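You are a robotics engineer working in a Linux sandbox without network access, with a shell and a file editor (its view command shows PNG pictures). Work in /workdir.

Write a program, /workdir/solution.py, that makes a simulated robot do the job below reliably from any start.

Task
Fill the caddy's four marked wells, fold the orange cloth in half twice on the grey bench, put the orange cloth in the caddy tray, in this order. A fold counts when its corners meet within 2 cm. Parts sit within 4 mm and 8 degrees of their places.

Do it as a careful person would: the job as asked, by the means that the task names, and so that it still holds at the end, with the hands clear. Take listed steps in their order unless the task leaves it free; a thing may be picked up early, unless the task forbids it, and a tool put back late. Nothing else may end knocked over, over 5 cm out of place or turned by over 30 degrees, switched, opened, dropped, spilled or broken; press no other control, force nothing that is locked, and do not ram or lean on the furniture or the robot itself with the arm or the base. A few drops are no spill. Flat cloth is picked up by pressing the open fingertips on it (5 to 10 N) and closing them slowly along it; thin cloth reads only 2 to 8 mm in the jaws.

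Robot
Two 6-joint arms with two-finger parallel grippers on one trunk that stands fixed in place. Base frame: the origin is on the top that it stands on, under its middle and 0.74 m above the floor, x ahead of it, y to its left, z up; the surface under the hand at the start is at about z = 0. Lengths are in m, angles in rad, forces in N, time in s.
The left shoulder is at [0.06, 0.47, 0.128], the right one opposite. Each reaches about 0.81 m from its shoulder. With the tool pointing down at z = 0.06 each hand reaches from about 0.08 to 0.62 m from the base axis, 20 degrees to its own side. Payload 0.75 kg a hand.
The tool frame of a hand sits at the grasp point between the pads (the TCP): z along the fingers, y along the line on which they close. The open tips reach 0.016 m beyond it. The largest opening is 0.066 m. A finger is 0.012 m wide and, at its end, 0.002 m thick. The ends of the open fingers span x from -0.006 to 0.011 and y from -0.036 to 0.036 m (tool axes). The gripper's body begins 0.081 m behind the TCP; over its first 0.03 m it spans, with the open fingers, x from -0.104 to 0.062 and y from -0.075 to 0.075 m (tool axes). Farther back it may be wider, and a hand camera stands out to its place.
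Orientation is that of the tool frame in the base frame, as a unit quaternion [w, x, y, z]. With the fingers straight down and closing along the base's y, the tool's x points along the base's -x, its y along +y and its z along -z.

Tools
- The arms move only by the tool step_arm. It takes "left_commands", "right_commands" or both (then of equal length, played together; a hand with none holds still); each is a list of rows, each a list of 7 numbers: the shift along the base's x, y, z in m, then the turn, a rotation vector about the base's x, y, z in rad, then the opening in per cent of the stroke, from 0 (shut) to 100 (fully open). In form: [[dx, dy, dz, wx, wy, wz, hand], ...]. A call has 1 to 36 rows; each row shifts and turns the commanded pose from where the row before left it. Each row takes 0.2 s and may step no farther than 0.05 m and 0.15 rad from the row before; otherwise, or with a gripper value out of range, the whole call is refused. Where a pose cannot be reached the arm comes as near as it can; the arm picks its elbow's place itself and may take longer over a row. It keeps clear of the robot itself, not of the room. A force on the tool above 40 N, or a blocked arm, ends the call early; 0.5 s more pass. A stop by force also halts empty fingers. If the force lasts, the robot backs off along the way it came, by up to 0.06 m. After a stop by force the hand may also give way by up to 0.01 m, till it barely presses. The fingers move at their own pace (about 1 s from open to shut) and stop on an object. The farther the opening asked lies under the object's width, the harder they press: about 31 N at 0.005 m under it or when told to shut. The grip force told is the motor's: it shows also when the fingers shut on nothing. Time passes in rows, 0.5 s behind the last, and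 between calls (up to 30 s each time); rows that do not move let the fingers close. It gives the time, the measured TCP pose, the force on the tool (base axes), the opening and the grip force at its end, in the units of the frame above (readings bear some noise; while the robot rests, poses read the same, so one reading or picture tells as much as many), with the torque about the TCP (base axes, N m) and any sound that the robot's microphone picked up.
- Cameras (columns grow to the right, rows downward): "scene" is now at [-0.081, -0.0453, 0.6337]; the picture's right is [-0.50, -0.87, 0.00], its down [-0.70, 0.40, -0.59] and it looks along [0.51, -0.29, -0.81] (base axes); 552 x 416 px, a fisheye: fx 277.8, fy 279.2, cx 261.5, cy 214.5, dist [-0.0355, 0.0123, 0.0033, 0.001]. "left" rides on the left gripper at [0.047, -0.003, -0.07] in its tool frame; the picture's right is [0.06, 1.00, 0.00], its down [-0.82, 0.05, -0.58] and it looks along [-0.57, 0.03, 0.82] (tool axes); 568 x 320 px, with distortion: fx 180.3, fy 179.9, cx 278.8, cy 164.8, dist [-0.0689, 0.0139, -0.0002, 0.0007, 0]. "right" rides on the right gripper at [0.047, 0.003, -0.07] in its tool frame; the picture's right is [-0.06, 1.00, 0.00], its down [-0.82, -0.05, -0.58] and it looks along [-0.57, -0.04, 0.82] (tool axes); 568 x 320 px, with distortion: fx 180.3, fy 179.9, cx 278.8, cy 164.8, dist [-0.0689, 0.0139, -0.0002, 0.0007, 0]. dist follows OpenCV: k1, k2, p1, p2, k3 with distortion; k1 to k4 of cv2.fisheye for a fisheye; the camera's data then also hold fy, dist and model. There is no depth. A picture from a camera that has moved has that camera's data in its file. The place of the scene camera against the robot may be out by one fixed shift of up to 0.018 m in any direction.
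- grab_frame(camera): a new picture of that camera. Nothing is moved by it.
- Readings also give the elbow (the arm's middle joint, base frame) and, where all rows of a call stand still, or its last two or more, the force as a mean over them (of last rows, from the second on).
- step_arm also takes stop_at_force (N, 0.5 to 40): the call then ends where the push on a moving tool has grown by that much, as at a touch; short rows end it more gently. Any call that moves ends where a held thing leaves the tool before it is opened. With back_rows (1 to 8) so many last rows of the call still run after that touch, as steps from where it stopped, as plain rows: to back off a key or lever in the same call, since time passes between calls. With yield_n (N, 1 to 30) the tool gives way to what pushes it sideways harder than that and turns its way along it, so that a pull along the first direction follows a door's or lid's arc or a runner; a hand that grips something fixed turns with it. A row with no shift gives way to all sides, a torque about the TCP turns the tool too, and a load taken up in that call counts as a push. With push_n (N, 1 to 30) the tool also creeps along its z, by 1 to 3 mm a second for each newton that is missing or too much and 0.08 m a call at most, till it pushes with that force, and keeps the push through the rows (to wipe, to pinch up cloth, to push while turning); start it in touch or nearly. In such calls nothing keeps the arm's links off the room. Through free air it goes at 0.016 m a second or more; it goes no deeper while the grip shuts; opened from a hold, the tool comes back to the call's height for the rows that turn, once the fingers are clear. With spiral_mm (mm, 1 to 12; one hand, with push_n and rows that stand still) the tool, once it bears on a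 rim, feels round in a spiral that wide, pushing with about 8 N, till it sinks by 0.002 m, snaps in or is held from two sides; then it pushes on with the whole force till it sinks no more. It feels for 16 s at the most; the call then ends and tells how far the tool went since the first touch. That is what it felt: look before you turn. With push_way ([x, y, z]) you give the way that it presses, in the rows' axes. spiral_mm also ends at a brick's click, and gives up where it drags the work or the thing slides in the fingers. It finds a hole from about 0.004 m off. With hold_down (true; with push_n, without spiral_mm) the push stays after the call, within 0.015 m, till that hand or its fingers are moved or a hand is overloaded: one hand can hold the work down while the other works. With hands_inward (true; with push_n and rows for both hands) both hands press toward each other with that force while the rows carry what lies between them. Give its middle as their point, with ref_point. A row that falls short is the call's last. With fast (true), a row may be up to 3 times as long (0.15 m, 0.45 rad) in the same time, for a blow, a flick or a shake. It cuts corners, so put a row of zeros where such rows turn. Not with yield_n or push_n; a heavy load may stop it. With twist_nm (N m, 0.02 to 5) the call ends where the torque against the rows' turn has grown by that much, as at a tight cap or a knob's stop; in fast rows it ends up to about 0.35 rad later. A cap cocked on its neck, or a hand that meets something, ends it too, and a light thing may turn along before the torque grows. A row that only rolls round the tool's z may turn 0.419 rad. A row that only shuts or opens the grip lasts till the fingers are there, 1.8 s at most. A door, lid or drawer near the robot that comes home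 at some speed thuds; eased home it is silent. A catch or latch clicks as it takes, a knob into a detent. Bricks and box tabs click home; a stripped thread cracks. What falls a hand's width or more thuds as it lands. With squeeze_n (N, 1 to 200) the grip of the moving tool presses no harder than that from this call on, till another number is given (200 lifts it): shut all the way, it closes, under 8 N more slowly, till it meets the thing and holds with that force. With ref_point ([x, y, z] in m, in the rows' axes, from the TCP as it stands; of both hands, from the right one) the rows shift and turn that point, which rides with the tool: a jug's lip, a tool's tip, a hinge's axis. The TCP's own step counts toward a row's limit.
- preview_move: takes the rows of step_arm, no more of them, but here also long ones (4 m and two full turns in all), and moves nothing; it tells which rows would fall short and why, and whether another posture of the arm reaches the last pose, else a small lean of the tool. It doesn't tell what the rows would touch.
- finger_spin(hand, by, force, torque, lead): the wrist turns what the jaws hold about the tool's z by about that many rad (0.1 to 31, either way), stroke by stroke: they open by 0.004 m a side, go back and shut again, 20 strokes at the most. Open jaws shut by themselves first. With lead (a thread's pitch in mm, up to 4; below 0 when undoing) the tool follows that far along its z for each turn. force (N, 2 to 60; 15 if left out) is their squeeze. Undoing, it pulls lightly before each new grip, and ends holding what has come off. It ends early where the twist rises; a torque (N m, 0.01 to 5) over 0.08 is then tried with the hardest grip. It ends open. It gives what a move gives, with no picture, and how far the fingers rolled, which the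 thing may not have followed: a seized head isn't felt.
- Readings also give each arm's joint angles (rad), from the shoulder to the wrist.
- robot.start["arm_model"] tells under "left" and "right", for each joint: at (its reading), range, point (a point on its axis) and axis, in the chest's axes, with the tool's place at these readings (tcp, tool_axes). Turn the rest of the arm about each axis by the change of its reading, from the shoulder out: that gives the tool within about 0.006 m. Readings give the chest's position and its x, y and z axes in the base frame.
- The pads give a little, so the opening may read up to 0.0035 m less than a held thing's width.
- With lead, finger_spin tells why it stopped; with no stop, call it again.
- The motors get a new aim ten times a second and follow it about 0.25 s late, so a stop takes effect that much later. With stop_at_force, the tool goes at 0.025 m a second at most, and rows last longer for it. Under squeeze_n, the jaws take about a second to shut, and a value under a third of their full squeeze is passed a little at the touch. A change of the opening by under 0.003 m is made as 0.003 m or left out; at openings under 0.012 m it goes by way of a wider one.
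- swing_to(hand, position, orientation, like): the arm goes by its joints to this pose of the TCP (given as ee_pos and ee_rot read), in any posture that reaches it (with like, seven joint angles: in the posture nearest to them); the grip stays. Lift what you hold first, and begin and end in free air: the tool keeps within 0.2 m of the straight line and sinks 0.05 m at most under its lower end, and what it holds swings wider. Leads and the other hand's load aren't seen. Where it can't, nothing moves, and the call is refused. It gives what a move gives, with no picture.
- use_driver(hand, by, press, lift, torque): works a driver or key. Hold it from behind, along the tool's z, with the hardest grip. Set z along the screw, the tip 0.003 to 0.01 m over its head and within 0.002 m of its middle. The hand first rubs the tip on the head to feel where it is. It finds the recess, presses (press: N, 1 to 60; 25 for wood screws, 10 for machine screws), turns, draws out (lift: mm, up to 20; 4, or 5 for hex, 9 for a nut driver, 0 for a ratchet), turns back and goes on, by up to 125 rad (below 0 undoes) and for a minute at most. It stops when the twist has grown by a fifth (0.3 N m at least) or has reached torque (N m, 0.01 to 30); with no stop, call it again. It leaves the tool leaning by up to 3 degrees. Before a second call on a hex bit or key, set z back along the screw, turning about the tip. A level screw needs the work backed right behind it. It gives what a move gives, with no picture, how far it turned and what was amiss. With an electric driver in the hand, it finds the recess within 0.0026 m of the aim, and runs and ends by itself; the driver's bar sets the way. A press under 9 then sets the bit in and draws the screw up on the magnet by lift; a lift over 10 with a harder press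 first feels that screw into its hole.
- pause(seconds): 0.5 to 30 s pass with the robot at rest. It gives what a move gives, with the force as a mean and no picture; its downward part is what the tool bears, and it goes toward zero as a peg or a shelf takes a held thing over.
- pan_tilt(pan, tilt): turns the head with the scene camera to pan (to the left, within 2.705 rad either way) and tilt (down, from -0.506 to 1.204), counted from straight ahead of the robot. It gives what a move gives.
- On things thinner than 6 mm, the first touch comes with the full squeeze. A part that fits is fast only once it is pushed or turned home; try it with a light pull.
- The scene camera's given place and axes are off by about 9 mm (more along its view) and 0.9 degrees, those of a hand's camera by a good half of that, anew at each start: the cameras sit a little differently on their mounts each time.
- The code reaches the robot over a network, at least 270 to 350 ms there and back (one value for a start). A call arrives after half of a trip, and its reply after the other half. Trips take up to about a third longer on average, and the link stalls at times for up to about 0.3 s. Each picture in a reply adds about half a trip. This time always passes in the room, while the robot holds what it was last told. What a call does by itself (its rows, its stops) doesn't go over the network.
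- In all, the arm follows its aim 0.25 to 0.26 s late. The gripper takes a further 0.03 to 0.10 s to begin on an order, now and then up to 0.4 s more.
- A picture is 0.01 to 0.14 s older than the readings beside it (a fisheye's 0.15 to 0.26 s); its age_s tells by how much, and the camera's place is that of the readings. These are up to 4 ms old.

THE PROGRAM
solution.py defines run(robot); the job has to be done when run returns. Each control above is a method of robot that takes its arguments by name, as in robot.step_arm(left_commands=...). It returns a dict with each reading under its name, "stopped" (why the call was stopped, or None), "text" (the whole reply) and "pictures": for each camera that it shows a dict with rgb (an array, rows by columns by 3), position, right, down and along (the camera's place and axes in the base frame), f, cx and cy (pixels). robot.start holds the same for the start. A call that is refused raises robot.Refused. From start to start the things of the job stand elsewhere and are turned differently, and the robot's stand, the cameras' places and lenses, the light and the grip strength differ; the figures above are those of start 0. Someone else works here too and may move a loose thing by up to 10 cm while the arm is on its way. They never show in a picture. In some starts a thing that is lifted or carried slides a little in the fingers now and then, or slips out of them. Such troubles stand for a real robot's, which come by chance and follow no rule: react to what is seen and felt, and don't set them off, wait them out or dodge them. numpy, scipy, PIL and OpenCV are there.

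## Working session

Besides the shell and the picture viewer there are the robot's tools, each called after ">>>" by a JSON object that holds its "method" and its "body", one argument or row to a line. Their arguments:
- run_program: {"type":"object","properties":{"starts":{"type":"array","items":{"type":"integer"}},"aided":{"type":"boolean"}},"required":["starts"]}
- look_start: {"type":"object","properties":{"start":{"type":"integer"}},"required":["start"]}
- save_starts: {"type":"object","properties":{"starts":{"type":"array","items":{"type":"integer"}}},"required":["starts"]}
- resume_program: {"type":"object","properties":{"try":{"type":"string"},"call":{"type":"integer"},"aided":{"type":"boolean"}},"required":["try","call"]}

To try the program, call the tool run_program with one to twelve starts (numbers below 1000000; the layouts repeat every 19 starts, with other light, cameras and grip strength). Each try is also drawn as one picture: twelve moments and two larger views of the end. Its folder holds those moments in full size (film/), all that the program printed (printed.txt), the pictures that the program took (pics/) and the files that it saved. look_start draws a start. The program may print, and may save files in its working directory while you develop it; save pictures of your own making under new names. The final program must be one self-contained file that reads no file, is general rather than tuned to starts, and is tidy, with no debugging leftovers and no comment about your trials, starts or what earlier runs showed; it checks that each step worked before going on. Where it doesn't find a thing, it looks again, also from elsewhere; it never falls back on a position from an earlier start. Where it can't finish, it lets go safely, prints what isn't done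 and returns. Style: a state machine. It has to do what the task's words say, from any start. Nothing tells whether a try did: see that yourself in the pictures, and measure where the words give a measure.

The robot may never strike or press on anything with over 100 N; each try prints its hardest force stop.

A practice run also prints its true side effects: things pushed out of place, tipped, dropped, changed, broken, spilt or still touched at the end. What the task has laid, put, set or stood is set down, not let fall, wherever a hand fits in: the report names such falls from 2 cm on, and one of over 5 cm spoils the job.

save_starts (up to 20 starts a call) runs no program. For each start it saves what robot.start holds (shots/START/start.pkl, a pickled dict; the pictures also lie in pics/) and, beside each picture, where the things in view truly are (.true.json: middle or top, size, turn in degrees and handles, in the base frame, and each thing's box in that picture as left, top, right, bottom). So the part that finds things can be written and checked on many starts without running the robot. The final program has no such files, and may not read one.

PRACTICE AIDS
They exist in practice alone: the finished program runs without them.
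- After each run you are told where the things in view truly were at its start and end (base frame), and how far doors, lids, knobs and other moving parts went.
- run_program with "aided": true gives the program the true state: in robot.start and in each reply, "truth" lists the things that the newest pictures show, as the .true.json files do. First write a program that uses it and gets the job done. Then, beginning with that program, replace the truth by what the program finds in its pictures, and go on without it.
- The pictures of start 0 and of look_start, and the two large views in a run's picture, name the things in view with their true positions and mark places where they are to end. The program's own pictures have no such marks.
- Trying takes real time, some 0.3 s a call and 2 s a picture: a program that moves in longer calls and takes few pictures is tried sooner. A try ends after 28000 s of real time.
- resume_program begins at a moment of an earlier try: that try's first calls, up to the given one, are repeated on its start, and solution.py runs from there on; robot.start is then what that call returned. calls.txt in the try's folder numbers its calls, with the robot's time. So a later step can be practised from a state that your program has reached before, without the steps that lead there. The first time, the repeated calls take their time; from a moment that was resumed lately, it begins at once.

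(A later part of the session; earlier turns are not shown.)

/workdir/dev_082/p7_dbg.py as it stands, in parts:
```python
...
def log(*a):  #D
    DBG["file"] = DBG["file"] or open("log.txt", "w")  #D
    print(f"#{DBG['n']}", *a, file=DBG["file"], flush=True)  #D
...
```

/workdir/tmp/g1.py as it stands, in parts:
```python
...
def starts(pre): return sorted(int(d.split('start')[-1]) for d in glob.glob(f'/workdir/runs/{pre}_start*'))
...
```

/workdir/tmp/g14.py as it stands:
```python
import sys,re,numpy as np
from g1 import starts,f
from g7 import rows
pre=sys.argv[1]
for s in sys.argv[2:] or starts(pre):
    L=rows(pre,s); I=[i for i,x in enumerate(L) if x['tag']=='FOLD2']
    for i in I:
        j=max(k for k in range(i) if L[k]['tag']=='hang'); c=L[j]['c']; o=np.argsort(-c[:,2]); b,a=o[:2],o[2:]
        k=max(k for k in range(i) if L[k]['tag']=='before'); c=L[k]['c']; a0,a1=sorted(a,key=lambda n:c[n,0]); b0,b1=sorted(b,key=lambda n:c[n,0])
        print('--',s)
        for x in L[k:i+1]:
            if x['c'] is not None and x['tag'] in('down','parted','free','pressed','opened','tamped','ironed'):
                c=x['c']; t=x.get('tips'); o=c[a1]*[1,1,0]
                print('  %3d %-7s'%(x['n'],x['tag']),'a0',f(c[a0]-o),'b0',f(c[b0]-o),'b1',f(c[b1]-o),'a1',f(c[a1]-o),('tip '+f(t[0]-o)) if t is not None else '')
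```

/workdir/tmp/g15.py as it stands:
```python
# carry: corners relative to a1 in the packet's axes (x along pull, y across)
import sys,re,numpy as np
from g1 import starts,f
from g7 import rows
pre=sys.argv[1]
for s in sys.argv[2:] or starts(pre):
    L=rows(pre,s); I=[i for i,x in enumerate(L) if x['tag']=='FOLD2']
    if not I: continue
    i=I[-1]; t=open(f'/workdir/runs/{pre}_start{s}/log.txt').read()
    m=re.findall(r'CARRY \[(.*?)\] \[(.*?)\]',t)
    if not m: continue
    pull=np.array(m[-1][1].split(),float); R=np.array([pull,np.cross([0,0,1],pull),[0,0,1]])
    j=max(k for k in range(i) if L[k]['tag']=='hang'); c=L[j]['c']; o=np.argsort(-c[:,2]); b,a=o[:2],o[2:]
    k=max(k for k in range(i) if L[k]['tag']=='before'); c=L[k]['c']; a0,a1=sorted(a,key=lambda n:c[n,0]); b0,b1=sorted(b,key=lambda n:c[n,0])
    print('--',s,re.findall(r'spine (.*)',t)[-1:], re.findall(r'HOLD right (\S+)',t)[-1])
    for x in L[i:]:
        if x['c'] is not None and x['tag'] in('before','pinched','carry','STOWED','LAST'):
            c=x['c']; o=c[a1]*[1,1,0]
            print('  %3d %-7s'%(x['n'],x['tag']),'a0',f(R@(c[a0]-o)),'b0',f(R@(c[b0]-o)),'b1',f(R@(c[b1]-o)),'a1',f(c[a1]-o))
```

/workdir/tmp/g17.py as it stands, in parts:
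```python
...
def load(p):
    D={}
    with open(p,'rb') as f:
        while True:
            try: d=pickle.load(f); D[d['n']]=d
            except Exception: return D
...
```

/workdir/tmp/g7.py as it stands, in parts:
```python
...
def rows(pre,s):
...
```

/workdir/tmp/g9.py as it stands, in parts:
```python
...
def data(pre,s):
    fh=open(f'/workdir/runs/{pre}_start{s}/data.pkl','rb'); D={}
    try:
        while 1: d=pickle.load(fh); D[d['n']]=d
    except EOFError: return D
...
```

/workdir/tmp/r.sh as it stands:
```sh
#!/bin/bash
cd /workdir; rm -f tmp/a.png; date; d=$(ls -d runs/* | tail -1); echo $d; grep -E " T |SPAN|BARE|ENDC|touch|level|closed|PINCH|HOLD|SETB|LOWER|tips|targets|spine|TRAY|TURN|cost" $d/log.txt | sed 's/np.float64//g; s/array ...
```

```bash
cd /workdir; grep -E "brush" runs/083_start15/log.txt | sed -E 's/np.float64//g; s/array//g; s/ +/ /g' | cut -c1-200 | tail -22; ls runs/083_start15 | tr '\n' ' ' | cut -c1-900; python - <<'E'
import pickle,numpy as np
with open('/workdir/runs/083_start15/data.pkl','rb') as f:
    while True:
        try: d=pickle.load(f)
        except: break
        if 44<=d['n']<=70:
            t=[x for x in d['r'].get('truth') or [] if x['name']=='lens brush']
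            print(d['n'],d['name'],np.round(d['r'].get('right_ee_pos',[0]),4), t and {k:v for k,v in t[0].items() if k in('middle','size','tilt','up','tipped')}, d['r'].get('stopped'))
E
```

```text
#3 locate lens brush 0.8064084797038458 Pose(foot=([ 0.1821, -0.2435, -0. ]), axis=([0., 0., 1.]))
#37 in_well lens brush 0.04788881387366553
#37 locate lens brush 0.8203337432687994 Pose(foot=([ 0.1828, -0.2435, -0. ]), axis=([0., 0., 1.]))
#37 plan lens brush 2.2505882093956964 right Pose(foot=([ 0.4924, -0.2074, 0.004 ]), axis=([0., 0., 1.]))
#37 == STATE approach_part 66.4 lens brush
#39 see_part lens brush ((0.4186046511627907), Pose(foot=([ 0.1815, -0.2627, 0.0043]), axis=([-0.0168, -0.0101, 0.9998])))
#41 see_part lens brush ((0.6376811594202898), Pose(foot=([ 0.1813, -0.2629, 0.0029]), axis=([-0.0142, -0.0124, 0.9998])))
#41 == STATE grip_part 75.5 lens brush
#44 == STATE carry_part 80.8 lens brush
#49 == STATE align_part 91.4 lens brush
#59 == STATE seat_part 110.3 lens brush
#62 == STATE release_part 119.2 lens brush
#64 == STATE survey 122.7 lens brush
#67 in_well lens brush 0.15239296082105658
#67 locate lens brush 0.23731021335808994 Pose(foot=([ 0.5355, -0.1788, 0.0115]), axis=([ 0.7934, -0.6088, 0. ]))
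#67 == STATE choose_part 128.3 lens brush
#92 in_well lens brush 0.16497696419872726
#92 locate lens brush 0.23670083361409128 Pose(foot=([ 0.5355, -0.1788, 0.0115]), axis=([ 0.7934, -0.6088, 0. ]))
#123 in_well lens brush 0.29508365948571647
#123 locate lens brush 0.35025152512772845 Pose(foot=([ 0.5276, -0.1955, 0.0115]), axis=([ 0.9239, -0.3827, 0. ]))
#321 in_well lens brush 0.19255370773341474
#321 locate lens brush 0.37115492900070457 Pose(foot=([ 0.524 , -0.2057, -0. ]), axis=([0., 0., 1.]))
calls.txt d0005.jpg d0007.jpg d0012.jpg d0014.jpg d0016.jpg d0018.jpg d0022.jpg d0026.jpg d0029.jpg d0031.jpg d0039.jpg d0041.jpg d0046.jpg d0048.jpg d0050.jpg d0054.jpg d0059.jpg d0061.jpg d0069.jpg d0071.jpg d0076.jpg d0078.jpg d0080.jpg d0084.jpg d0086.jpg d0094.jpg d0096.jpg d0101.jpg d0103.jpg d0105.jpg d0109.jpg d0112.jpg d0115.jpg d0117.jpg data.pkl film film.png h0127.jpg h0129.jpg h0141.jpg h0143.jpg h0155.jpg h0156.jpg h0158.jpg h0159.jpg h0188.jpg h0189.jpg h0191.jpg h0192.jpg h0205.jpg h0206.jpg h0208.jpg h0209.jpg h0211.jpg h0212.jpg h0240.jpg h0241.jpg h0243.jpg h0244.jpg h0258.jpg h0259.jpg h0261.jpg h0262.jpg h0264.jpg h0265.jpg h0298.jpg log.txt pics printed.txt s0125.jpg s0139.jpg s0153.jpg s0186.jpg s0229.jpg s0238.jpg s0287.jpg s0296.jpg solution.py w0225.jpg w0226.jpg w0256.jpg w0281.jpg w0283.jpg w0284.jpg w0309.jpg w0318.jpg 
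44 step_arm [ 0.1808 -0.2627  0.0533] {'size': [0.025, 0.025, 0.095], 'tilt': 0} None
45 step_arm [ 0.1782 -0.2654  0.0963] {'size': [0.025, 0.025, 0.095], 'tilt': 1} None
46 grab_frame [0] {'size': [0.025, 0.025, 0.095], 'tilt': 1} None
47 step_arm [ 0.4823 -0.2109  0.138 ] {'size': [0.025, 0.025, 0.095], 'tilt': 1} None
48 grab_frame [0] {'size': [0.025, 0.025, 0.095], 'tilt': 1} None
49 step_arm [ 0.4837 -0.2231  0.1052] {'size': [0.025, 0.025, 0.095], 'tilt': 1} None
50 grab_frame [0] {'size': [0.025, 0.025, 0.095], 'tilt': 1} None
51 step_arm [ 0.4868 -0.2257  0.0884] {'size': [0.025, 0.025, 0.095], 'tilt': 1} None
52 step_arm [ 0.4865 -0.2226  0.0841] {'size': [0.025, 0.025, 0.095], 'tilt': 1} None
53 step_arm [ 0.4853 -0.2237  0.0856] {'size': [0.025, 0.025, 0.095], 'tilt': 1} None
54 grab_frame [0] {'size': [0.025, 0.025, 0.095], 'tilt': 1} None
55 step_arm [ 0.4844 -0.2231  0.0921] {'size': [0.025, 0.025, 0.095], 'tilt': 10} None
56 step_arm [ 0.4876 -0.2224  0.1062] {'size': [0.025, 0.025, 0.095], 'tilt': 11} None
57 step_arm [ 0.4848 -0.2211  0.0932] {'size': [0.025, 0.025, 0.095], 'tilt': 10} None
58 step_arm [ 0.4859 -0.2229  0.0926] {'size': [0.025, 0.025, 0.095], 'tilt': 10} None
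59 grab_frame [0] {'size': [0.025, 0.025, 0.095], 'tilt': 10} None
60 step_arm [ 0.4863 -0.2222  0.0832] {'size': [0.025, 0.025, 0.095], 'tilt': 10} None
61 grab_frame [0] {'size': [0.025, 0.025, 0.095], 'tilt': 10} None
62 step_arm [ 0.4886 -0.2125  0.0821] {'size': [0.025, 0.025, 0.095], 'tilt': 0} None
63 step_arm [ 0.4841 -0.2212  0.0531] {'size': [0.025, 0.025, 0.095], 'tilt': 1} None
64 step_arm [ 0.4836 -0.2212  0.1274] {'size': [0.025, 0.025, 0.095], 'tilt': 0} None
65 step_arm [ 0.253  -0.467   0.2605] {'size': [0.025, 0.025, 0.095], 'tilt': 0} None
66 pan_tilt [ 0.2527 -0.4673  0.2604] {'size': [0.025, 0.025, 0.095], 'tilt': 0} None
67 grab_frame [0] {'size': [0.025, 0.025, 0.095], 'tilt': 0} None
68 step_arm [ 0.2201 -0.1085  0.1474] {'size': [0.025, 0.025, 0.095], 'tilt': 0} None
69 grab_frame [0] {'size': [0.025, 0.025, 0.095], 'tilt': 0} None
70 step_arm [ 0.2165 -0.12    0.1001] {'size': [0.025, 0.025, 0.095], 'tilt': 0} None
```

```bash
cd /workdir/tmp; cat > g19.py <<'E'
import sys,re,glob,numpy as np
A=[];J=[]
for d in sorted(glob.glob('/workdir/runs/0[78]*_start*')):
    try: L=open(d+'/log.txt').read().split('\n')
    except: continue
    for i,l in enumerate(L):
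        if 'STATE release_part' in l and ' move right' in L[i-1] and 'OFFSET' in L[i-2]:
            lag=np.array(re.findall(r'lag \[(.*?)\]',L[i-1])[0].split(),float); F=eval(re.findall(r'F (\[.*?\])',L[i-1])[0]); A.append((lag[2],F[2],d[-12:],l.split()[-1]))
        if ' see_held ' in l:
            v=[np.array(x.split(),float) for x in re.findall(r'\[(.*?)\]',l)]
            if np.linalg.norm(v[0]-v[1])>6: J.append((d[-12:],l.split()[0],l.split()[2],v[0],v[1],v[2]))
a=np.array([x[:2] for x in A]); print(len(a),np.percentile(a,[1,10,50,90,97,99],axis=0).T); print(sorted(A)[-8:])
for j in J[-45:]: print(*j)
E
python g19.py
```

```text
239 [[ 0.238  1.9    6.3   10.6   13.116 15.51 ]
 [ 3.438  4.7    7.8   11.62  13.2   16.354]]
[(np.float64(13.2), 10.2, '/082_start13', 'duster'), (np.float64(13.5), 5.2, 's/080_start2', 'brush'), (np.float64(13.8), 7.7, 's/083_start2', 'bottle'), (np.float64(14.5), 5.6, '/076_start16', 'bottle'), (np.float64(15.2), 7.2, 's/080_start2', 'bottle'), (np.float64(15.7), 6.7, '/083_start16', 'bottle'), (np.float64(16.2), 5.1, '/076_start17', 'bottle'), (np.float64(26.4), 30.2, '/083_start15', 'brush')]
/076_start14 #52 0.37 [13.6 -0.  51.5] [ 8.7 -0.8 45.1] [ -2.6   1.5 -57.2]
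/076_start14 #154 0.4 [24.3  2.9 47. ] [34.4  1.9 42.7] [-31.4  -2.7 -47.9]
/076_start14 #202 0.29 [35.   0.5 37.5] [41.4  0.2 31.3] [-43.3  -0.2 -37.5]
/076_start15 #55 0.25 [ 6.1  0.1 51.7] [-24.3   0.6  47.9] [ 22.9  -0.3 -52.5]
s/076_start9 #15 0.76 [12.6 -0.  53.2] [16.1 -0.2 73.6] [ -8.7   0.1 -56.6]
/082_start13 #12 1.6 [34.4  0.  46.6] [44.3 -0.9 67. ] [-31.5   0.7 -47.9]
/082_start16 #47 1.35 [10.3  0.  48.4] [ 4.9  2.3 50.8] [ -5.1  -4.1 -56.9]
/082_start17 #15 1.46 [35.6 -0.  46. ] [52.  -0.2 73.1] [-31.9   0.2 -47.6]
s/082_start2 #12 1.63 [29.2 -0.  49.4] [36.5  0.6 65.4] [-23.5  -0.7 -52.3]
/083_start11 #12 1.72 [20.6  0.  52.3] [21.6 -0.3 62.7] [-16.4  -0.1 -54.9]
/083_start12 #12 1.69 [32.6  0.  46.4] [40.3  2.1 60.3] [-29.4  -2.1 -49.1]
/083_start12 #124 1.21 [33.5  0.  52.6] [42.4  2.8 73.7] [-25.6  -2.3 -51.2]
/083_start15 #54 0.83 [ 5.5 -0.2 52.5] [17.8 -0.3 57.4] [-15.8   0.2 -55.1]
```

```bash
cd /workdir/tmp; sed -i "s/'tamped','ironed')/'tamped','levelled','crimped','ironed')/" g14.py; for s in 0 1 4 6 8 15 5 2 12 11; do grep -h "VARIANT crimp" ../runs/083_start$s/log.txt | tail -1; python g14.py 083 $s | grep -v parted; done
```

```text
#269 VARIANT crimp 0.015
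-- 0
  256 down    a0 (-30  -8  17) b0 (-25 -18  21) b1 ( -7   1   4) a1 (  0   0   4) tip (-27 -22  15)
  258 free    a0 (-22  -4  19) b0 ( -2 -10  24) b1 ( -6   3   2) a1 (  0   0   2) 
  263 pressed a0 (-21  -3  21) b0 ( -1  -9  24) b1 ( -7   3   3) a1 (  0   0   3) tip (-52 -12   5)
  264 opened  a0 ( -2   2   8) b0 (  2  -5  21) b1 ( -7   3   2) a1 (  0   0   1) tip (-33  -8   7)
  265 tamped  a0 ( -1   3   2) b0 (  9   3  12) b1 ( -7   3   1) a1 (  0   0   1) tip (-32  -7   4)
  269 levelled a0 ( -2   5   1) b0 ( 12   3  10) b1 ( -7   3   1) a1 (  0   0   1) tip (-32  -5   4)
  270 crimped a0 ( -8   5   1) b0 (  6   4  13) b1 ( -7   2   1) a1 (  0   0   1) tip (-33  -4   4)
  272 ironed  a0 ( -6   6  15) b0 (  7  -3  19) b1 ( -6   3   2) a1 (  0   0   2) 
#303 VARIANT crimp 0.015
-- 1
  291 down    a0 (-35  11  24) b0 (-28   7  33) b1 ( -6   2  18) a1 (  0   0   5) tip (-35 -15  15)
  293 free    a0 (-19   8  28) b0 ( -9   5  22) b1 ( -6   3  12) a1 (  0   0   1) 
  297 pressed a0 (-26   9  24) b0 ( -8   4  20) b1 ( -5   3  10) a1 (  0   0   1) tip (-60  -1   2)
  298 opened  a0 ( -6   7   2) b0 (  1   3   5) b1 ( -4   1   3) a1 (  0   0   1) tip (-40   0   2)
  299 tamped  a0 ( -6   8   0) b0 (  1   4   3) b1 ( -3   1   1) a1 (  0   0   1) tip (-39   1   1)
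  303 levelled a0 ( -7  10   0) b0 (  0   4   4) b1 ( -3   2   1) a1 (  0   0   1) tip (-40   3   1)
  304 crimped a0 (-11  10   0) b0 (  0   6   5) b1 ( -4   1   1) a1 (  0   0   1) tip (-34   3   0)
  306 ironed  a0 ( -9  12   9) b0 ( -2   5  14) b1 ( -4   3   8) a1 (  0   0   1) 
#272 VARIANT crimp 0.015
-- 4
  260 down    a0 (-27  -6  14) b0 (-18  -8  22) b1 (  1 -22   3) a1 (  0   0   8) tip (-19 -28  15)
  262 free    a0 ( -6  -9  28) b0 (  4  -8  20) b1 (  1 -23   3) a1 (  0   0   8) 
  266 pressed a0 ( -5  -3  21) b0 (  4  -8  20) b1 (  2 -23   3) a1 (  0   0   6) tip (-44 -14   5)
  267 opened  a0 (  2  -5   3) b0 (  9  -8  17) b1 (  0 -24   2) a1 (  0   0   2) tip (-25 -11   6)
  268 tamped  a0 (  1  -4   1) b0 ( 14  -7  11) b1 (  0 -23   2) a1 (  0   0   0) tip (-25 -11   5)
  272 levelled a0 (  2  -5   1) b0 ( 12 -10  15) b1 ( -1 -25   2) a1 (  0   0   0) tip (-24 -11   5)
  273 crimped a0 (  1  -5   1) b0 ( 15  -9  14) b1 (  3 -25   2) a1 (  0   0   0) tip (-18 -11   5)
  275 ironed  a0 (  0  -1   9) b0 ( 10  -8  17) b1 (  1 -23   2) a1 (  0   0   3) 
#296 VARIANT crimp 0.021
-- 6
  283 down    a0 (-19 -11  22) b0 (-17 -13  23) b1 ( -1   0  12) a1 (  0   0   2) tip (-17 -29  16)
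  285 free    a0 (  0  -5  24) b0 (  4  -1  19) b1 ( -1   2   6) a1 (  0   0   1) 
  290 pressed a0 (  2  -2  23) b0 (  6   0  18) b1 ( -1   3   4) a1 (  0   0   1) tip (-43 -20   7)
  291 opened  a0 ( 10   3  10) b0 ( 14   3  13) b1 ( -1   3   3) a1 (  0   0   1) tip (-23 -13   8)
  292 tamped  a0 ( 10   2   1) b0 ( 18   1   1) b1 ( -2   3   0) a1 (  0   0   0) tip (-25 -12   5)
  296 levelled a0 (  9   2   1) b0 ( 18   0   2) b1 ( -2   3   1) a1 (  0   0   0) tip (-25 -10   5)
  297 crimped a0 ( -4   1   1) b0 (  7   4   8) b1 (-17  -1   1) a1 (  0   0   1) tip (-28 -10   5)
  299 ironed  a0 (  2   5   7) b0 ( 13   2   9) b1 ( -6   2   4) a1 (  0   0   1) 
#357 VARIANT crimp 0.015
-- 8
  344 down    a0 (-20  -4  21) b0 ( -4 -11  36) b1 (  1 -14   2) a1 (  0   0   2) tip (-20 -23  15)
  346 free    a0 (-19  -1  23) b0 (  4  -5   8) b1 (  3 -10   5) a1 (  0   0   4) 
  351 pressed a0 (-15   0   7) b0 (  7  -7   5) b1 (  4 -11   5) a1 (  0   0   4) tip (-47  -8   3)
  352 opened  a0 (-14  -1   5) b0 (  6  -8   5) b1 (  3 -11   5) a1 (  0   0   4) tip (-28  -4   4)
  353 tamped  a0 (-14   0   4) b0 (  6  -8   4) b1 (  3 -11   4) a1 (  0   0   2) tip (-28  -2   2)
  357 levelled a0 (-14   1   5) b0 (  5  -7   5) b1 (  2 -10   5) a1 (  0   0   3) tip (-30   1   2)
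  358 crimped a0 (-13  -2   4) b0 (  5  -7   5) b1 (  2 -11   5) a1 (  0   0   4) tip (-29   1   2)
  360 ironed  a0 (-16   3  10) b0 (  4  -7   5) b1 (  2 -11   6) a1 (  0   0   5) 
#279 VARIANT crimp 0.021
-- 15
  266 down    a0 (-27 -13  22) b0 (-11 -27  35) b1 (  3 -15   7) a1 (  0   0   1) tip (-30 -28  16)
  268 free    a0 ( -5  -7   5) b0 ( 23 -14   1) b1 (  3 -15   4) a1 (  0   0   1) 
  273 pressed a0 ( -6  -7   5) b0 ( 22 -13   1) b1 (  3 -14   4) a1 (  0   0   1) tip (-57 -20   2)
  274 opened  a0 ( -4  -7   3) b0 ( 24 -14   1) b1 (  3 -14   2) a1 (  0   0   1) tip (-39 -14   4)
  275 tamped  a0 ( -7 -11   2) b0 ( 25 -14   1) b1 (  3 -15   2) a1 (  0   0   1) tip (-38 -11   0)
  279 levelled a0 ( -5  -5   5) b0 ( 22 -14   1) b1 (  2 -14   3) a1 (  0   0   1) tip (-38  -8   0)
  280 crimped a0 ( -7  -5   5) b0 ( 21 -16   1) b1 (  2 -15   3) a1 (  0   0   1) tip (-49  -9   0)
  282 ironed  a0 ( -6  -5   4) b0 ( 22 -15   1) b1 (  2 -15   3) a1 (  0   0   1) 
#380 VARIANT crimp 0.021
-- 5
  367 down    a0 (-46  -2  24) b0 (-41  -6  29) b1 (-18  17   1) a1 (  0   0   1) tip (-53 -20  15)
  369 free    a0 (-28  -8  29) b0 ( -9 -10  15) b1 (-15  14   3) a1 (  0   0   1) 
  374 pressed a0 (-28  -7  27) b0 ( -9 -11  12) b1 (-16  15   3) a1 (  0   0   1) tip (-83  -7   3)
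  375 opened  a0 (-28  -5  26) b0 (-10 -10   6) b1 (-16  16   3) a1 (  0   0   1) tip (-63  -5   5)
  376 tamped  a0 (-29  -6  28) b0 ( -9 -14   5) b1 (-15  16   3) a1 (  0   0   1) tip (-63  -1   2)
  380 levelled a0 (-29  -6  26) b0 ( -9 -14   5) b1 (-16  15   3) a1 (  0   0   1) tip (-61   3   1)
  381 crimped a0 (-29  -6  26) b0 ( -9 -14   5) b1 (-16  15   3) a1 (  0   0   1) tip (-62   2   1)
  383 ironed  a0 (-29  -6  26) b0 ( -9 -14   5) b1 (-16  15   3) a1 (  0   0   1) 
#338 VARIANT crimp 0.021
-- 2
  326 down    a0 (-32  -4  23) b0 (-18  17  29) b1 (  2  -3   3) a1 (  0   0   3) tip (-39 -10  14)
  328 free    a0 (-28  -6  23) b0 (  0   8  13) b1 (  2  -2   4) a1 (  0   0   3) 
  332 pressed a0 (-27  -5  24) b0 (  1   9  11) b1 (  2  -2   4) a1 (  0   0   3) tip (-62   4   0)
  333 opened  a0 (-25  -3  23) b0 (  3   7   6) b1 (  2  -2   3) a1 (  0   0   2) tip (-42   2   2)
  334 tamped  a0 (-24  -2  22) b0 (  4   5   1) b1 (  3  -3   2) a1 (  0   0   1) tip (-41   3  -1)
  338 levelled a0 (-24  -1  22) b0 (  4   7   1) b1 (  3  -3   2) a1 (  0   0   1) tip (-41   6  -2)
  339 crimped a0 (-26  -2  28) b0 ( -9  14   1) b1 (  2  -3   2) a1 (  0   0   1) tip (-43   8  -2)
  341 ironed  a0 (-30  -1  26) b0 ( -3  12   4) b1 (  3  -3   3) a1 (  0   0   2) 
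#356 VARIANT crimp 0.015
-- 12
  343 down    a0 (-26  -9  26) b0 (-11   0  41) b1 (  5  -9   1) a1 (  0   0   1) tip (-37 -19  16)
  345 free    a0 (-26   2  21) b0 (  8   5   7) b1 (  7  -8   1) a1 (  0   0   1) 
  350 pressed a0 (-54  -3  11) b0 (-52   8  12) b1 (  5  -9   1) a1 (  0   0   1) tip (-71   4  -1)
  351 opened  a0 (-52  -4  11) b0 ( -4  -1  26) b1 (  6  -9   1) a1 (  0   0   1) tip (-51   9  -1)
  352 tamped  a0 (-52  -4  11) b0 ( -9   0  30) b1 (  6  -9   1) a1 (  0   0   1) tip (-51   6  -2)
  356 levelled a0 (-27 -10  20) b0 (  5  -2  11) b1 (  7  -8   1) a1 (  0   0   1) tip (-47  10  -3)
  357 crimped a0 (-27 -10  20) b0 (  5  -2  11) b1 (  7  -8   1) a1 (  0   0   1) tip (-44  10  -3)
  359 ironed  a0 (-27 -10  20) b0 (  5  -2  11) b1 (  7  -8   1) a1 (  0   0   1) 
#307 VARIANT crimp 0.021
-- 11
  295 down    a0 (-30 -23  10) b0 (-22  -2  27) b1 (-21   4   1) a1 (  0   0   4) tip (-21 -31  16)
  297 free    a0 (-30 -21  17) b0 ( -3   7  14) b1 (-22   4   1) a1 (  0   0   4) 
  301 pressed a0 (-31 -22  20) b0 ( -5   8  17) b1 (-24   5   1) a1 (  0   0   5) tip (-52 -13   8)
  302 opened  a0 ( -7 -21  16) b0 (  1   8  10) b1 (-25   4   1) a1 (  0   0   4) tip (-32 -14  11)
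  303 tamped  a0 ( -6 -20  10) b0 (  0   9   5) b1 (-25   5   1) a1 (  0   0   1) tip (-32 -12   8)
  307 levelled a0 ( -8 -19  10) b0 (  0   9   5) b1 (-25   4   1) a1 (  0   0   1) tip (-32 -12   8)
  308 crimped a0 ( -9 -21   5) b0 ( -5   8   3) b1 (-22  -2   1) a1 (  0   0   1) tip (-24 -15   9)
  310 ironed  a0 (-16 -20  27) b0 ( -5   9  10) b1 (-26   1   1) a1 (  0   0   5) 
```

```bash
cd /workdir/tmp; for s in 0 1 4 6 8 15 5 2 12 11; do grep -h "VARIANT stow" ../runs/083_start$s/log.txt | tail -1; python g15.py 083 $s | grep -v STOWED; done
```

```text
#298 VARIANT stow 0
-- 0 ['0.0 0 0'] 0.0037
  288 before  a0 ( -7  -6  15) b0 (  3   7  19) b1 ( -4  -5   2) a1 (  0   0   2)
  297 pinched a0 ( -8  -5  15) b0 (  3   6  19) b1 ( -4  -5   2) a1 (  0   0   2)
  299 carry   a0 (-10  -4  13) b0 (  2   7  18) b1 ( -4  -5   2) a1 (  0   0   1)
  300 carry   a0 (-12  -5  32) b0 ( -3  10  31) b1 ( -2  -6  12) a1 (  0   0  14)
  301 carry   a0 (-10  -6  21) b0 (  1   5  23) b1 ( -5  -6   6) a1 (  0   0   6)
  302 carry   a0 (-10  -5  21) b0 (  1   6  23) b1 ( -4  -5   6) a1 (  0   0   5)
  303 carry   a0 (-10  -5  21) b0 (  1   7  23) b1 ( -4  -5   6) a1 (  0   0   6)
  310 LAST    a0 (-10  -5  21) b0 (  1   6  23) b1 ( -4  -5   6) a1 (  0   0   6)
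#342 VARIANT stow 1
-- 1 ['0.2 9 0'] 0.0036
  313 before  a0 (-12  -9   9) b0 ( -5  -2  14) b1 ( -3  -4   8) a1 (  0   0   1)
  322 pinched a0 (-10  -9  10) b0 ( -5  -1  15) b1 ( -4  -4   8) a1 (  0   0   1)
  331 before  a0 ( -9  -9  10) b0 ( -4  -2  15) b1 ( -3  -4   8) a1 (  0   0   1)
  341 pinched a0 ( -8  -8  10) b0 ( -4  -1  15) b1 ( -3  -3   8) a1 (  0   0   1)
  343 carry   a0 (-12  -7   4) b0 ( -9   0   8) b1 ( -4  -2   4) a1 (  0   0   1)
  344 carry   a0 (-12  -5   7) b0 (-10   0  13) b1 ( -4   0  12) a1 (  0   0   5)
  345 carry   a0 (-11  -5  12) b0 ( -7   0  16) b1 ( -1  -1  13) a1 (  0   0   5)
  346 carry   a0 (-11  -5  16) b0 ( -5   0  18) b1 ( -1  -1  13) a1 (  0   0   5)
  347 carry   a0 (-11  -3  15) b0 ( -5   3  16) b1 ( -1   0  12) a1 (  0   0   5)
  354 LAST    a0 (-13  -6  15) b0 ( -6   0  17) b1 ( -1  -1  14) a1 (  0   0   5)
#301 VARIANT stow 0
-- 4 ['0.2 9 0'] 0.0048
  291 before  a0 (  1   2  12) b0 (  8  10  18) b1 ( 23   0   2) a1 (  0   0   4)
  300 pinched a0 ( -1  -5   9) b0 (  9   5  15) b1 ( 23   0   2) a1 (  0   0   3)
  302 carry   a0 ( -1  -5  10) b0 ( 10   6  15) b1 ( 24  -1   2) a1 (  0   0   3)
  303 carry   a0 ( -4  -1  34) b0 ( 11  12  32) b1 ( 26  -2  24) a1 (  0   0  28)
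  304 carry   a0 ( -3  -2  15) b0 (  9  10  17) b1 ( 26   1   7) a1 (  0   0   9)
  305 carry   a0 ( -4  -3  15) b0 (  8   9  17) b1 ( 26   1   7) a1 (  0   0   8)
  306 carry   a0 (-18  -9  21) b0 ( -8   6  17) b1 ( 11   0   7) a1 (  0   0   7)
  329 LAST    a0 (-40  -4  15) b0 (-25  20  12) b1 ( -5  11   5) a1 (  0   0   5)
#325 VARIANT stow 0
-- 6 ['0.2 9 0'] 0.0038
  315 before  a0 ( -5   3   7) b0 (  0  14  10) b1 ( -2  -5   3) a1 (  0   0   1)
  324 pinched a0 ( -4   4   8) b0 (  2  15  10) b1 ( -3  -4   3) a1 (  0   0   1)
  326 carry   a0 ( -6   5   7) b0 (  1  15   8) b1 ( -3  -4   3) a1 (  0   0   1)
  327 carry   a0 ( -7  10  18) b0 ( -1  18  19) b1 ( -5  -2  14) a1 (  0   0   7)
  328 carry   a0 ( -3   9  14) b0 (  2  18  13) b1 ( -1  -2   8) a1 (  0   0   5)
  329 carry   a0 ( -5  10  13) b0 (  1  19  12) b1 ( -2  -1   7) a1 (  0   0   5)
  330 carry   a0 (-16   8   8) b0 (  0  18  15) b1 ( -2  -1   7) a1 (  0   0   5)
  337 LAST    a0 (-20   3  10) b0 (  0  15  17) b1 ( -2  -2   6) a1 (  0   0   5)
#386 VARIANT stow 1
-- 8 ['0.2 9 0'] 0.0042
  376 before  a0 ( -5 -14  14) b0 (  5   5   9) b1 ( 11   2   9) a1 (  0   0   8)
  385 pinched a0 ( -6 -13  13) b0 (  5   5   9) b1 ( 11   2   9) a1 (  0   0   8)
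  387 carry   a0 ( -7 -14   6) b0 (  5   4   5) b1 ( 11   2   6) a1 (  0   0   4)
  388 carry   a0 ( -8 -10   7) b0 (  2   5   6) b1 ( 12   8   5) a1 (  0   0   5)
  389 carry   a0 ( -7 -11  10) b0 (  2   4   7) b1 ( 12   8   6) a1 (  0   0   6)
  390 carry   a0 (-10 -11  12) b0 (  2   5   5) b1 ( 11   9   5) a1 (  0   0   5)
  391 carry   a0 (-22 -20  10) b0 (-10  -1   5) b1 ( -3   4   6) a1 (  0   0   5)
  398 LAST    a0 (-22 -20   9) b0 (-11  -1   5) b1 ( -3   4   7) a1 (  0   0   5)
#309 VARIANT stow 0
-- 15 ['0.1 9 0'] 0.0029
  298 before  a0 (  4  -7   4) b0 ( 17  20   1) b1 ( 14   1   3) a1 (  0   0   1)
  308 pinched a0 ( 11  -8   6) b0 ( 18  19   1) b1 ( 15   0   3) a1 (  0   0   1)
  310 carry   a0 ( 11  -6   5) b0 ( 17  21   1) b1 ( 14   2   3) a1 (  0   0   1)
  311 carry   a0 ( 16  -2  22) b0 ( 28  21  11) b1 ( 20   3  15) a1 (  0   0   2)
  312 carry   a0 ( 24   2  11) b0 ( 29  27   5) b1 ( 25   6   7) a1 (  0   0   5)
  313 carry   a0 ( 26   3  11) b0 ( 29  27   5) b1 ( 26   6   7) a1 (  0   0   5)
  314 carry   a0 ( 16   1   9) b0 ( 22  27   5) b1 ( 18   3   7) a1 (  0   0   5)
  321 LAST    a0 ( 16   1  10) b0 ( 22  27   5) b1 ( 18   3   7) a1 (  0   0   5)
#409 VARIANT stow 0
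-- 5 ['0.2 9 0'] 0.0041
  399 before  a0 ( -3 -31  26) b0 ( 10 -17   9) b1 (-19 -10  11) a1 (  0   0   1)
  408 pinched a0 (  9 -28  22) b0 ( 12 -16  10) b1 (-20 -11  10) a1 (  0   0   1)
  410 carry   a0 ( 12 -22  12) b0 ( 15 -12   4) b1 (-18 -10  11) a1 (  0   0   1)
  411 carry   a0 ( 30  -8  38) b0 ( 29   1  24) b1 ( -4  -1   8) a1 (  0   0   1)
  412 carry   a0 ( 40  -7  24) b0 ( 37   2   9) b1 (  2  -2  18) a1 (  0   0   5)
  413 carry   a0 ( 40  -7  24) b0 ( 38   2   9) b1 (  2  -2  18) a1 (  0   0   5)
  414 carry   a0 ( 23 -12  25) b0 ( 20  -4   8) b1 ( -9  -7  19) a1 (  0   0   5)
  421 LAST    a0 ( 23 -12  25) b0 ( 21  -4   8) b1 ( -8  -7  19) a1 (  0   0   5)
#358 VARIANT stow 1
-- 2 ['0.2 9 0'] 0.0032
  348 before  a0 ( -1 -30  26) b0 (-12  -2   4) b1 (  3   3   3) a1 (  0   0   2)
  357 pinched a0 (  2 -30  23) b0 (-13  -1   6) b1 (  2   3   2) a1 (  0   0   2)
  359 carry   a0 (  1 -26  17) b0 (-11  -1   3) b1 (  2   3   2) a1 (  0   0   1)
  360 carry   a0 (  4 -21  20) b0 ( -6   2   8) b1 (  2   3   6) a1 (  0   0   5)
  361 carry   a0 (  9 -21  22) b0 ( -5   2  12) b1 (  3   3   7) a1 (  0   0   6)
  362 carry   a0 (  4 -22  25) b0 ( -8   2  10) b1 (  2   4   7) a1 (  0   0   6)
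  363 carry   a0 ( -4 -29  26) b0 (-17  -2   9) b1 ( -2   2   6) a1 (  0   0   5)
  370 LAST    a0 ( -4 -29  25) b0 (-17  -2  11) b1 ( -3   2   6) a1 (  0   0   5)
#376 VARIANT stow 0
-- 12 ['0.2 9 0'] 0.0038
  366 before  a0 (  8 -28  20) b0 (  2   5  11) b1 (  8   7   1) a1 (  0   0   1)
  375 pinched a0 ( 11 -44  16) b0 (  4   5   9) b1 (  9   5   1) a1 (  0   0   1)
  377 carry   a0 ( 15 -41  18) b0 (  3   6   5) b1 (  8   7   1) a1 (  0   0   1)
  378 carry   a0 ( 17 -42  42) b0 (  9   7  35) b1 ( 11   6  23) a1 (  0   0  19)
  379 carry   a0 ( 22 -41  20) b0 ( 12  10  14) b1 ( 13   8   5) a1 (  0   0   5)
  380 carry   a0 ( 21 -39  21) b0 ( 10  10  12) b1 ( 13   9   5) a1 (  0   0   5)
  381 carry   a0 (  5 -52  24) b0 (  7   9  10) b1 ( 12   9   5) a1 (  0   0   5)
  388 LAST    a0 (  6 -55  22) b0 (  7  10  11) b1 ( 12   9   5) a1 (  0   0   5)
#354 VARIANT stow 1
-- 11 ['0.2 9 0'] 0.0035
  326 before  a0 ( 15 -23  25) b0 ( -8   0  13) b1 ( -7 -24   1) a1 (  0   0   4)
  335 pinched a0 (  4 -33  28) b0 (-11  -1  15) b1 (-10 -23   1) a1 (  0   0   5)
  344 before  a0 (  5 -33  28) b0 (-10  -1  14) b1 ( -9 -22   1) a1 (  0   0   5)
  353 pinched a0 (  3 -34  27) b0 (-12  -3  18) b1 (-10 -23   1) a1 (  0   0   4)
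  355 carry   a0 (-22 -39  24) b0 (-26  -5  17) b1 (-19 -17   1) a1 (  0   0   1)
  356 carry   a0 (-20 -36  23) b0 (-23  -4  15) b1 (-22  -9  14) a1 (  0   0   5)
  357 carry   a0 ( -9 -35  23) b0 (-17  -4  14) b1 (-17  -9  14) a1 (  0   0   7)
  358 carry   a0 ( -8 -38  27) b0 (-20  -6  24) b1 (-20 -10  15) a1 (  0   0   9)
  359 carry   a0 (-12 -43  26) b0 (-23  -8  25) b1 (-21 -10  15) a1 (  0   0   9)
  382 LAST    a0 (-23 -40  29) b0 (-28  -7  23) b1 (-22 -10  15) a1 (  0   0   9)
```

```bash
cd /workdir/tmp; for s in 0 1 4 6 8 15 5 2 12 11; do echo "-- $s"; awk '/STATE raise_strip/{buf=""} {buf=buf"\n"$0} /T FOLD2/{print buf; exit}' ../runs/083_start$s/log.txt | grep -E "LOWER|AIM|T (high|over|down)|tips" | grep -vE "\[np.float64\(0.1" | sed -E 's/np.float64//g; s/array//g; s/[(),]//g; s/ +/ /g; s/meet.*//' | awk '/LOWER/{print} /T down/{print; getline; print}' | cut -c1-150; done; python - <<'E'
import numpy as np
from g1 import starts
from g7 import rows
A=[]
for pre in ('082','083'):
  for s in starts(pre):
    L=rows(pre,s); I=[i for i,x in enumerate(L) if x['tag']=='FOLD1']; i=I[-1]
    j=max(k for k in range(i) if L[k]['tag']=='hang'); c=L[j]['c']; o=np.argsort(-c[:,2]); up=sorted(o[:2],key=lambda k:-c[k,1]); c=L[i]['c']; lo=sorted(o[2:],key=lambda k:-c[k,1])
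    left=(c[lo[0]]-c[lo[1]])*[1,1,0]; left/=np.linalg.norm(left); R=np.array([np.cross(left,[0,0,1]),left])
    A.append(np.r_[R@(c[up[0]]-c[lo[0]]),R@(c[up[1]]-c[lo[1]])]); print(pre,s,A[-1].round())
print(np.median(A[:12],0),np.median(A[12:],0))
E
```

```text
-- 0
#249 LOWER 1 [[0.344 0.0847 0. ] 3 [ 0 -19 3] [ 0.375 -0.0545 0. ] 2 [-20 118 4]]
#252 LOWER 1 [[0.3461 0.0706 0. ] 3 [-2 -5 4] [ 0.3706 -0.0574 0. ] 2 [-16 121 5]]
#255 LOWER 1 [[0.3478 0.0709 0. ] 3 [-3 -5 3] [ 0.3657 -0.0608 0. ] 2 [-11 125 4]]
#256 T down 0.24 0.035 [332 47 21] [327 57 17] [357 65 4] [350 66 4] 
#256 tips [[0.3298 0.0435 0.0151] [ 0.3446 -0.0361 0.014 ]] [0.0031 0.0028]
-- 1
#284 LOWER 1 [[0.376 0.1155 0. ] 3 [-12 6 5] [ 0.3732 -0.0301 0. ] 3 [ -9 151 5]]
#287 LOWER 1 [[0.3656 0.121 0. ] 3 [-2 0 5] [ 0.3575 -0.0091 0. ] 3 [ 7 130 5]]
#290 LOWER 1 [[0.359 0.1272 0. ] 3 [ 5 -6 5] [ 0.3744 -0.0042 0. ] 3 [-10 125 5]]
#291 T down 0.25 0.035 [337 129 24] [344 125 33] [366 120 18] [372 118 5] 
#291 tips [[0.3368 0.1031 0.0153] [0.3366 0.0209 0.0163]] [0.0039 0.0041]
-- 4
#253 LOWER 1 [[0.3752 0.1495 0. ] 1 [-18 9 7] [0.389 0.0066 0. ] 0 [-35 134 3]]
#256 LOWER 1 [[0.3667 0.1494 0. ] 0 [-12 -8 3] [0.3661 0.0267 0. ] 0 [-11 114 3]]
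#259 LOWER 1 [[0.3617 0.1535 0. ] 1 [-5 6 7] [0.3785 0.0281 0. ] 0 [-23 113 3]]
#260 T down 0.24 0.03 [359 137 3] [358 159 8] [331 153 14] [340 151 22] 
#260 tips [[0.3392 0.1311 0.0146] [0.3412 0.0534 0.0166]] [0.0031 0.0031]
-- 6
#276 LOWER 0 [[0.363 0.1678 0. ] 3 [ -9 -17 3] [0.3785 0.0255 0. ] 2 [-24 122 15]]
#279 LOWER 1 [[0.3572 0.1494 0. ] 3 [-3 2 3] [0.3841 0.0102 0. ] 2 [-30 138 15]]
#282 LOWER 1 [[0.353 0.1511 0. ] 3 [ 1 -1 3] [0.379 0.0205 0. ] 2 [-25 128 14]]
#283 T down 0.24 0.032 [337 139 22] [339 137 23] [355 150 12] [356 150 2] 
#283 tips [[0.3388 0.121 0.0164] [0.3581 0.0539 0.014 ]] [0.0032 0.0031]
-- 8
#337 LOWER 1 [[0.3593 0.1665 0. ] 3 [ -3 -10 6] [0.3638 0.0223 0. ] 0 [ -4 120 7]]
#340 LOWER 1 [[0.3598 0.161 0. ] 3 [-4 -4 6] [0.3713 0.0181 0. ] 0 [-11 124 7]]
#343 LOWER 1 [[0.3577 0.1619 0. ] 3 [-2 -5 7] [0.3731 0.0135 0. ] 0 [-13 128 7]]
#344 T down 0.26 0.036 [359 143 2] [354 146 36] [338 153 21] [358 157 2] 
#344 tips [[0.338 0.1344 0.0149] [0.3496 0.057 0.0148]] [0.0023 0.0091]
-- 15
#259 LOWER 1 [[0.3449 0.0964 0. ] 0 [-3 -1 1] [ 0.3638 -0.0449 0. ] 3 [-19 124 10]]
#262 LOWER 1 [[0.3361 0.0937 0. ] 0 [6 1 1] [ 0.3682 -0.0413 0. ] 3 [-23 120 10]]
#265 LOWER 1 [[0.3302 0.0963 0. ] 0 [12 -1 1] [ 0.3681 -0.0395 0. ] 3 [-23 120 9]]
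#266 T down 0.24 0.039 [344 96 1] [317 83 22] [333 69 35] [347 81 7] 
#266 tips [[0.3145 0.0683 0.0156] [ 0.3352 -0.0108 0.0157]] [0.0035 0.0051]
-- 5
#358 LOWER 1 [[0.3511 0.1662 0. ] 2 [ -1 -10 2] [0.3742 0.0257 0. ] 1 [ -7 118 1]]
#361 LOWER 1 [[0.3526 0.151 0. ] 2 [-2 5 1] [0.3858 0.0125 0. ] 1 [-19 132 1]]
#364 LOWER 1 [[0.3582 0.1476 0. ] 2 [-5 9 1] [0.3857 0.0208 0. ] 1 [-17 123 1]]
#367 T down 0.26 0.034 [345 140 24] [391 142 1] [373 159 1] [350 136 29] 
#367 tips [[0.338 0.1223 0.0151] [0.34 0.062 0.0199]] [0.0023 0.002]
-- 2
#319 LOWER 1 [[0.3665 0.1007 0. ] 2 [ 2 -5 3] [ 0.3885 -0.04 0. ] 3 [-17 133 4]]
#322 LOWER 1 [[0.3676 0.0989 0. ] 2 [ 3 -4 3] [ 0.3793 -0.0307 0. ] 3 [ -6 123 4]]
#325 LOWER 1 [[0.3661 0.1011 0. ] 2 [ 5 -6 3] [ 0.3814 -0.0291 0. ] 3 [ -8 121 4]]
#326 T down 0.26 0.033 [361 108 29] [347 87 23] [379 91 3] [381 88 3] 
#326 tips [[0.3404 0.0808 0.0145] [0.3308 0.0066 0.0162]] [0.0028 0.0028]
-- 12
#334 LOWER 1 [[0.3767 0.1792 0. ] 1 [-4 1 1] [0.3813 0.0359 0. ] 1 [ -8 144 1]]
#337 LOWER 1 [[0.3673 0.1875 0. ] 2 [0 1 1] [0.3748 0.0438 0. ] 1 [ -2 136 1]]
#340 LOWER 1 [[0.3616 0.1947 0. ] 2 [ 5 -6 1] [0.3808 0.0506 0. ] 1 [ -8 129 1]]
#343 T down 0.25 0.042 [366 189 41] [382 180 1] [377 189 1] [351 180 26] 
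#343 tips [[0.3398 0.1698 0.0155] [0.3379 0.1089 0.02 ]] [0.0034 0.0029]
-- 11
#287 LOWER 1 [[0.354 0.1752 0. ] 3 [-12 -17 1] [0.3764 0.0345 0. ] 2 [-14 118 5]]
#290 LOWER 1 [[0.3625 0.1563 0. ] 2 [ 0 -3 5] [0.3866 0.0159 0. ] 2 [-25 137 5]]
#293 LOWER 1 [[0.3683 0.1494 0. ] 2 [-6 4 5] [0.3836 0.0302 0. ] 2 [-22 123 5]]
#295 T down 0.25 0.03 [348 150 27] [340 129 10] [370 152 4] [349 156 1] 
#295 tips [[0.3487 0.1211 0.0159] [0.3503 0.0511 0.0163]] [0.0067 0.003]
082 1 [12.  5.  4. 12.]
082 2 [ -3. -21.  57.   4.]
082 3 [-0. -6. -3. 11.]
082 4 [ 12.   2. -18. -34.]
082 6 [ -3. -10.  21.  -6.]
082 7 [11. -4.  9.  4.]
082 9 [45.  6.  4. 15.]
082 10 [ 21.  -9.  -2. -14.]
082 13 [ 4. -8. -4.  2.]
082 14 [ 11. -19.   3.  -1.]
082 16 [11. -6.  4.  2.]
082 17 [  4. -12.  12.  -8.]
083 0 [ -5. -11.  18.  -1.]
083 1 [-4. -8. -1. 13.]
083 2 [  3.   1. -19.  13.]
083 4 [18. -4. 10.  1.]
083 5 [ 1. -9.  2. 11.]
083 6 [ 2. -1.  7. -2.]
083 8 [16.  1. 11.  9.]
083 11 [ -9. -21. -33.  -9.]
083 12 [  9.   5. -10.   6.]
083 15 [16. -1.  9. -4.]
083 16 [  1.   7. -54.  -0.]
083 18 [12.  9. -2. 23.]
[10.91174713 -7.29342468  3.60866215  2.22028262] [ 2.49333253 -0.79279293  0.82500428  3.72886332]
```

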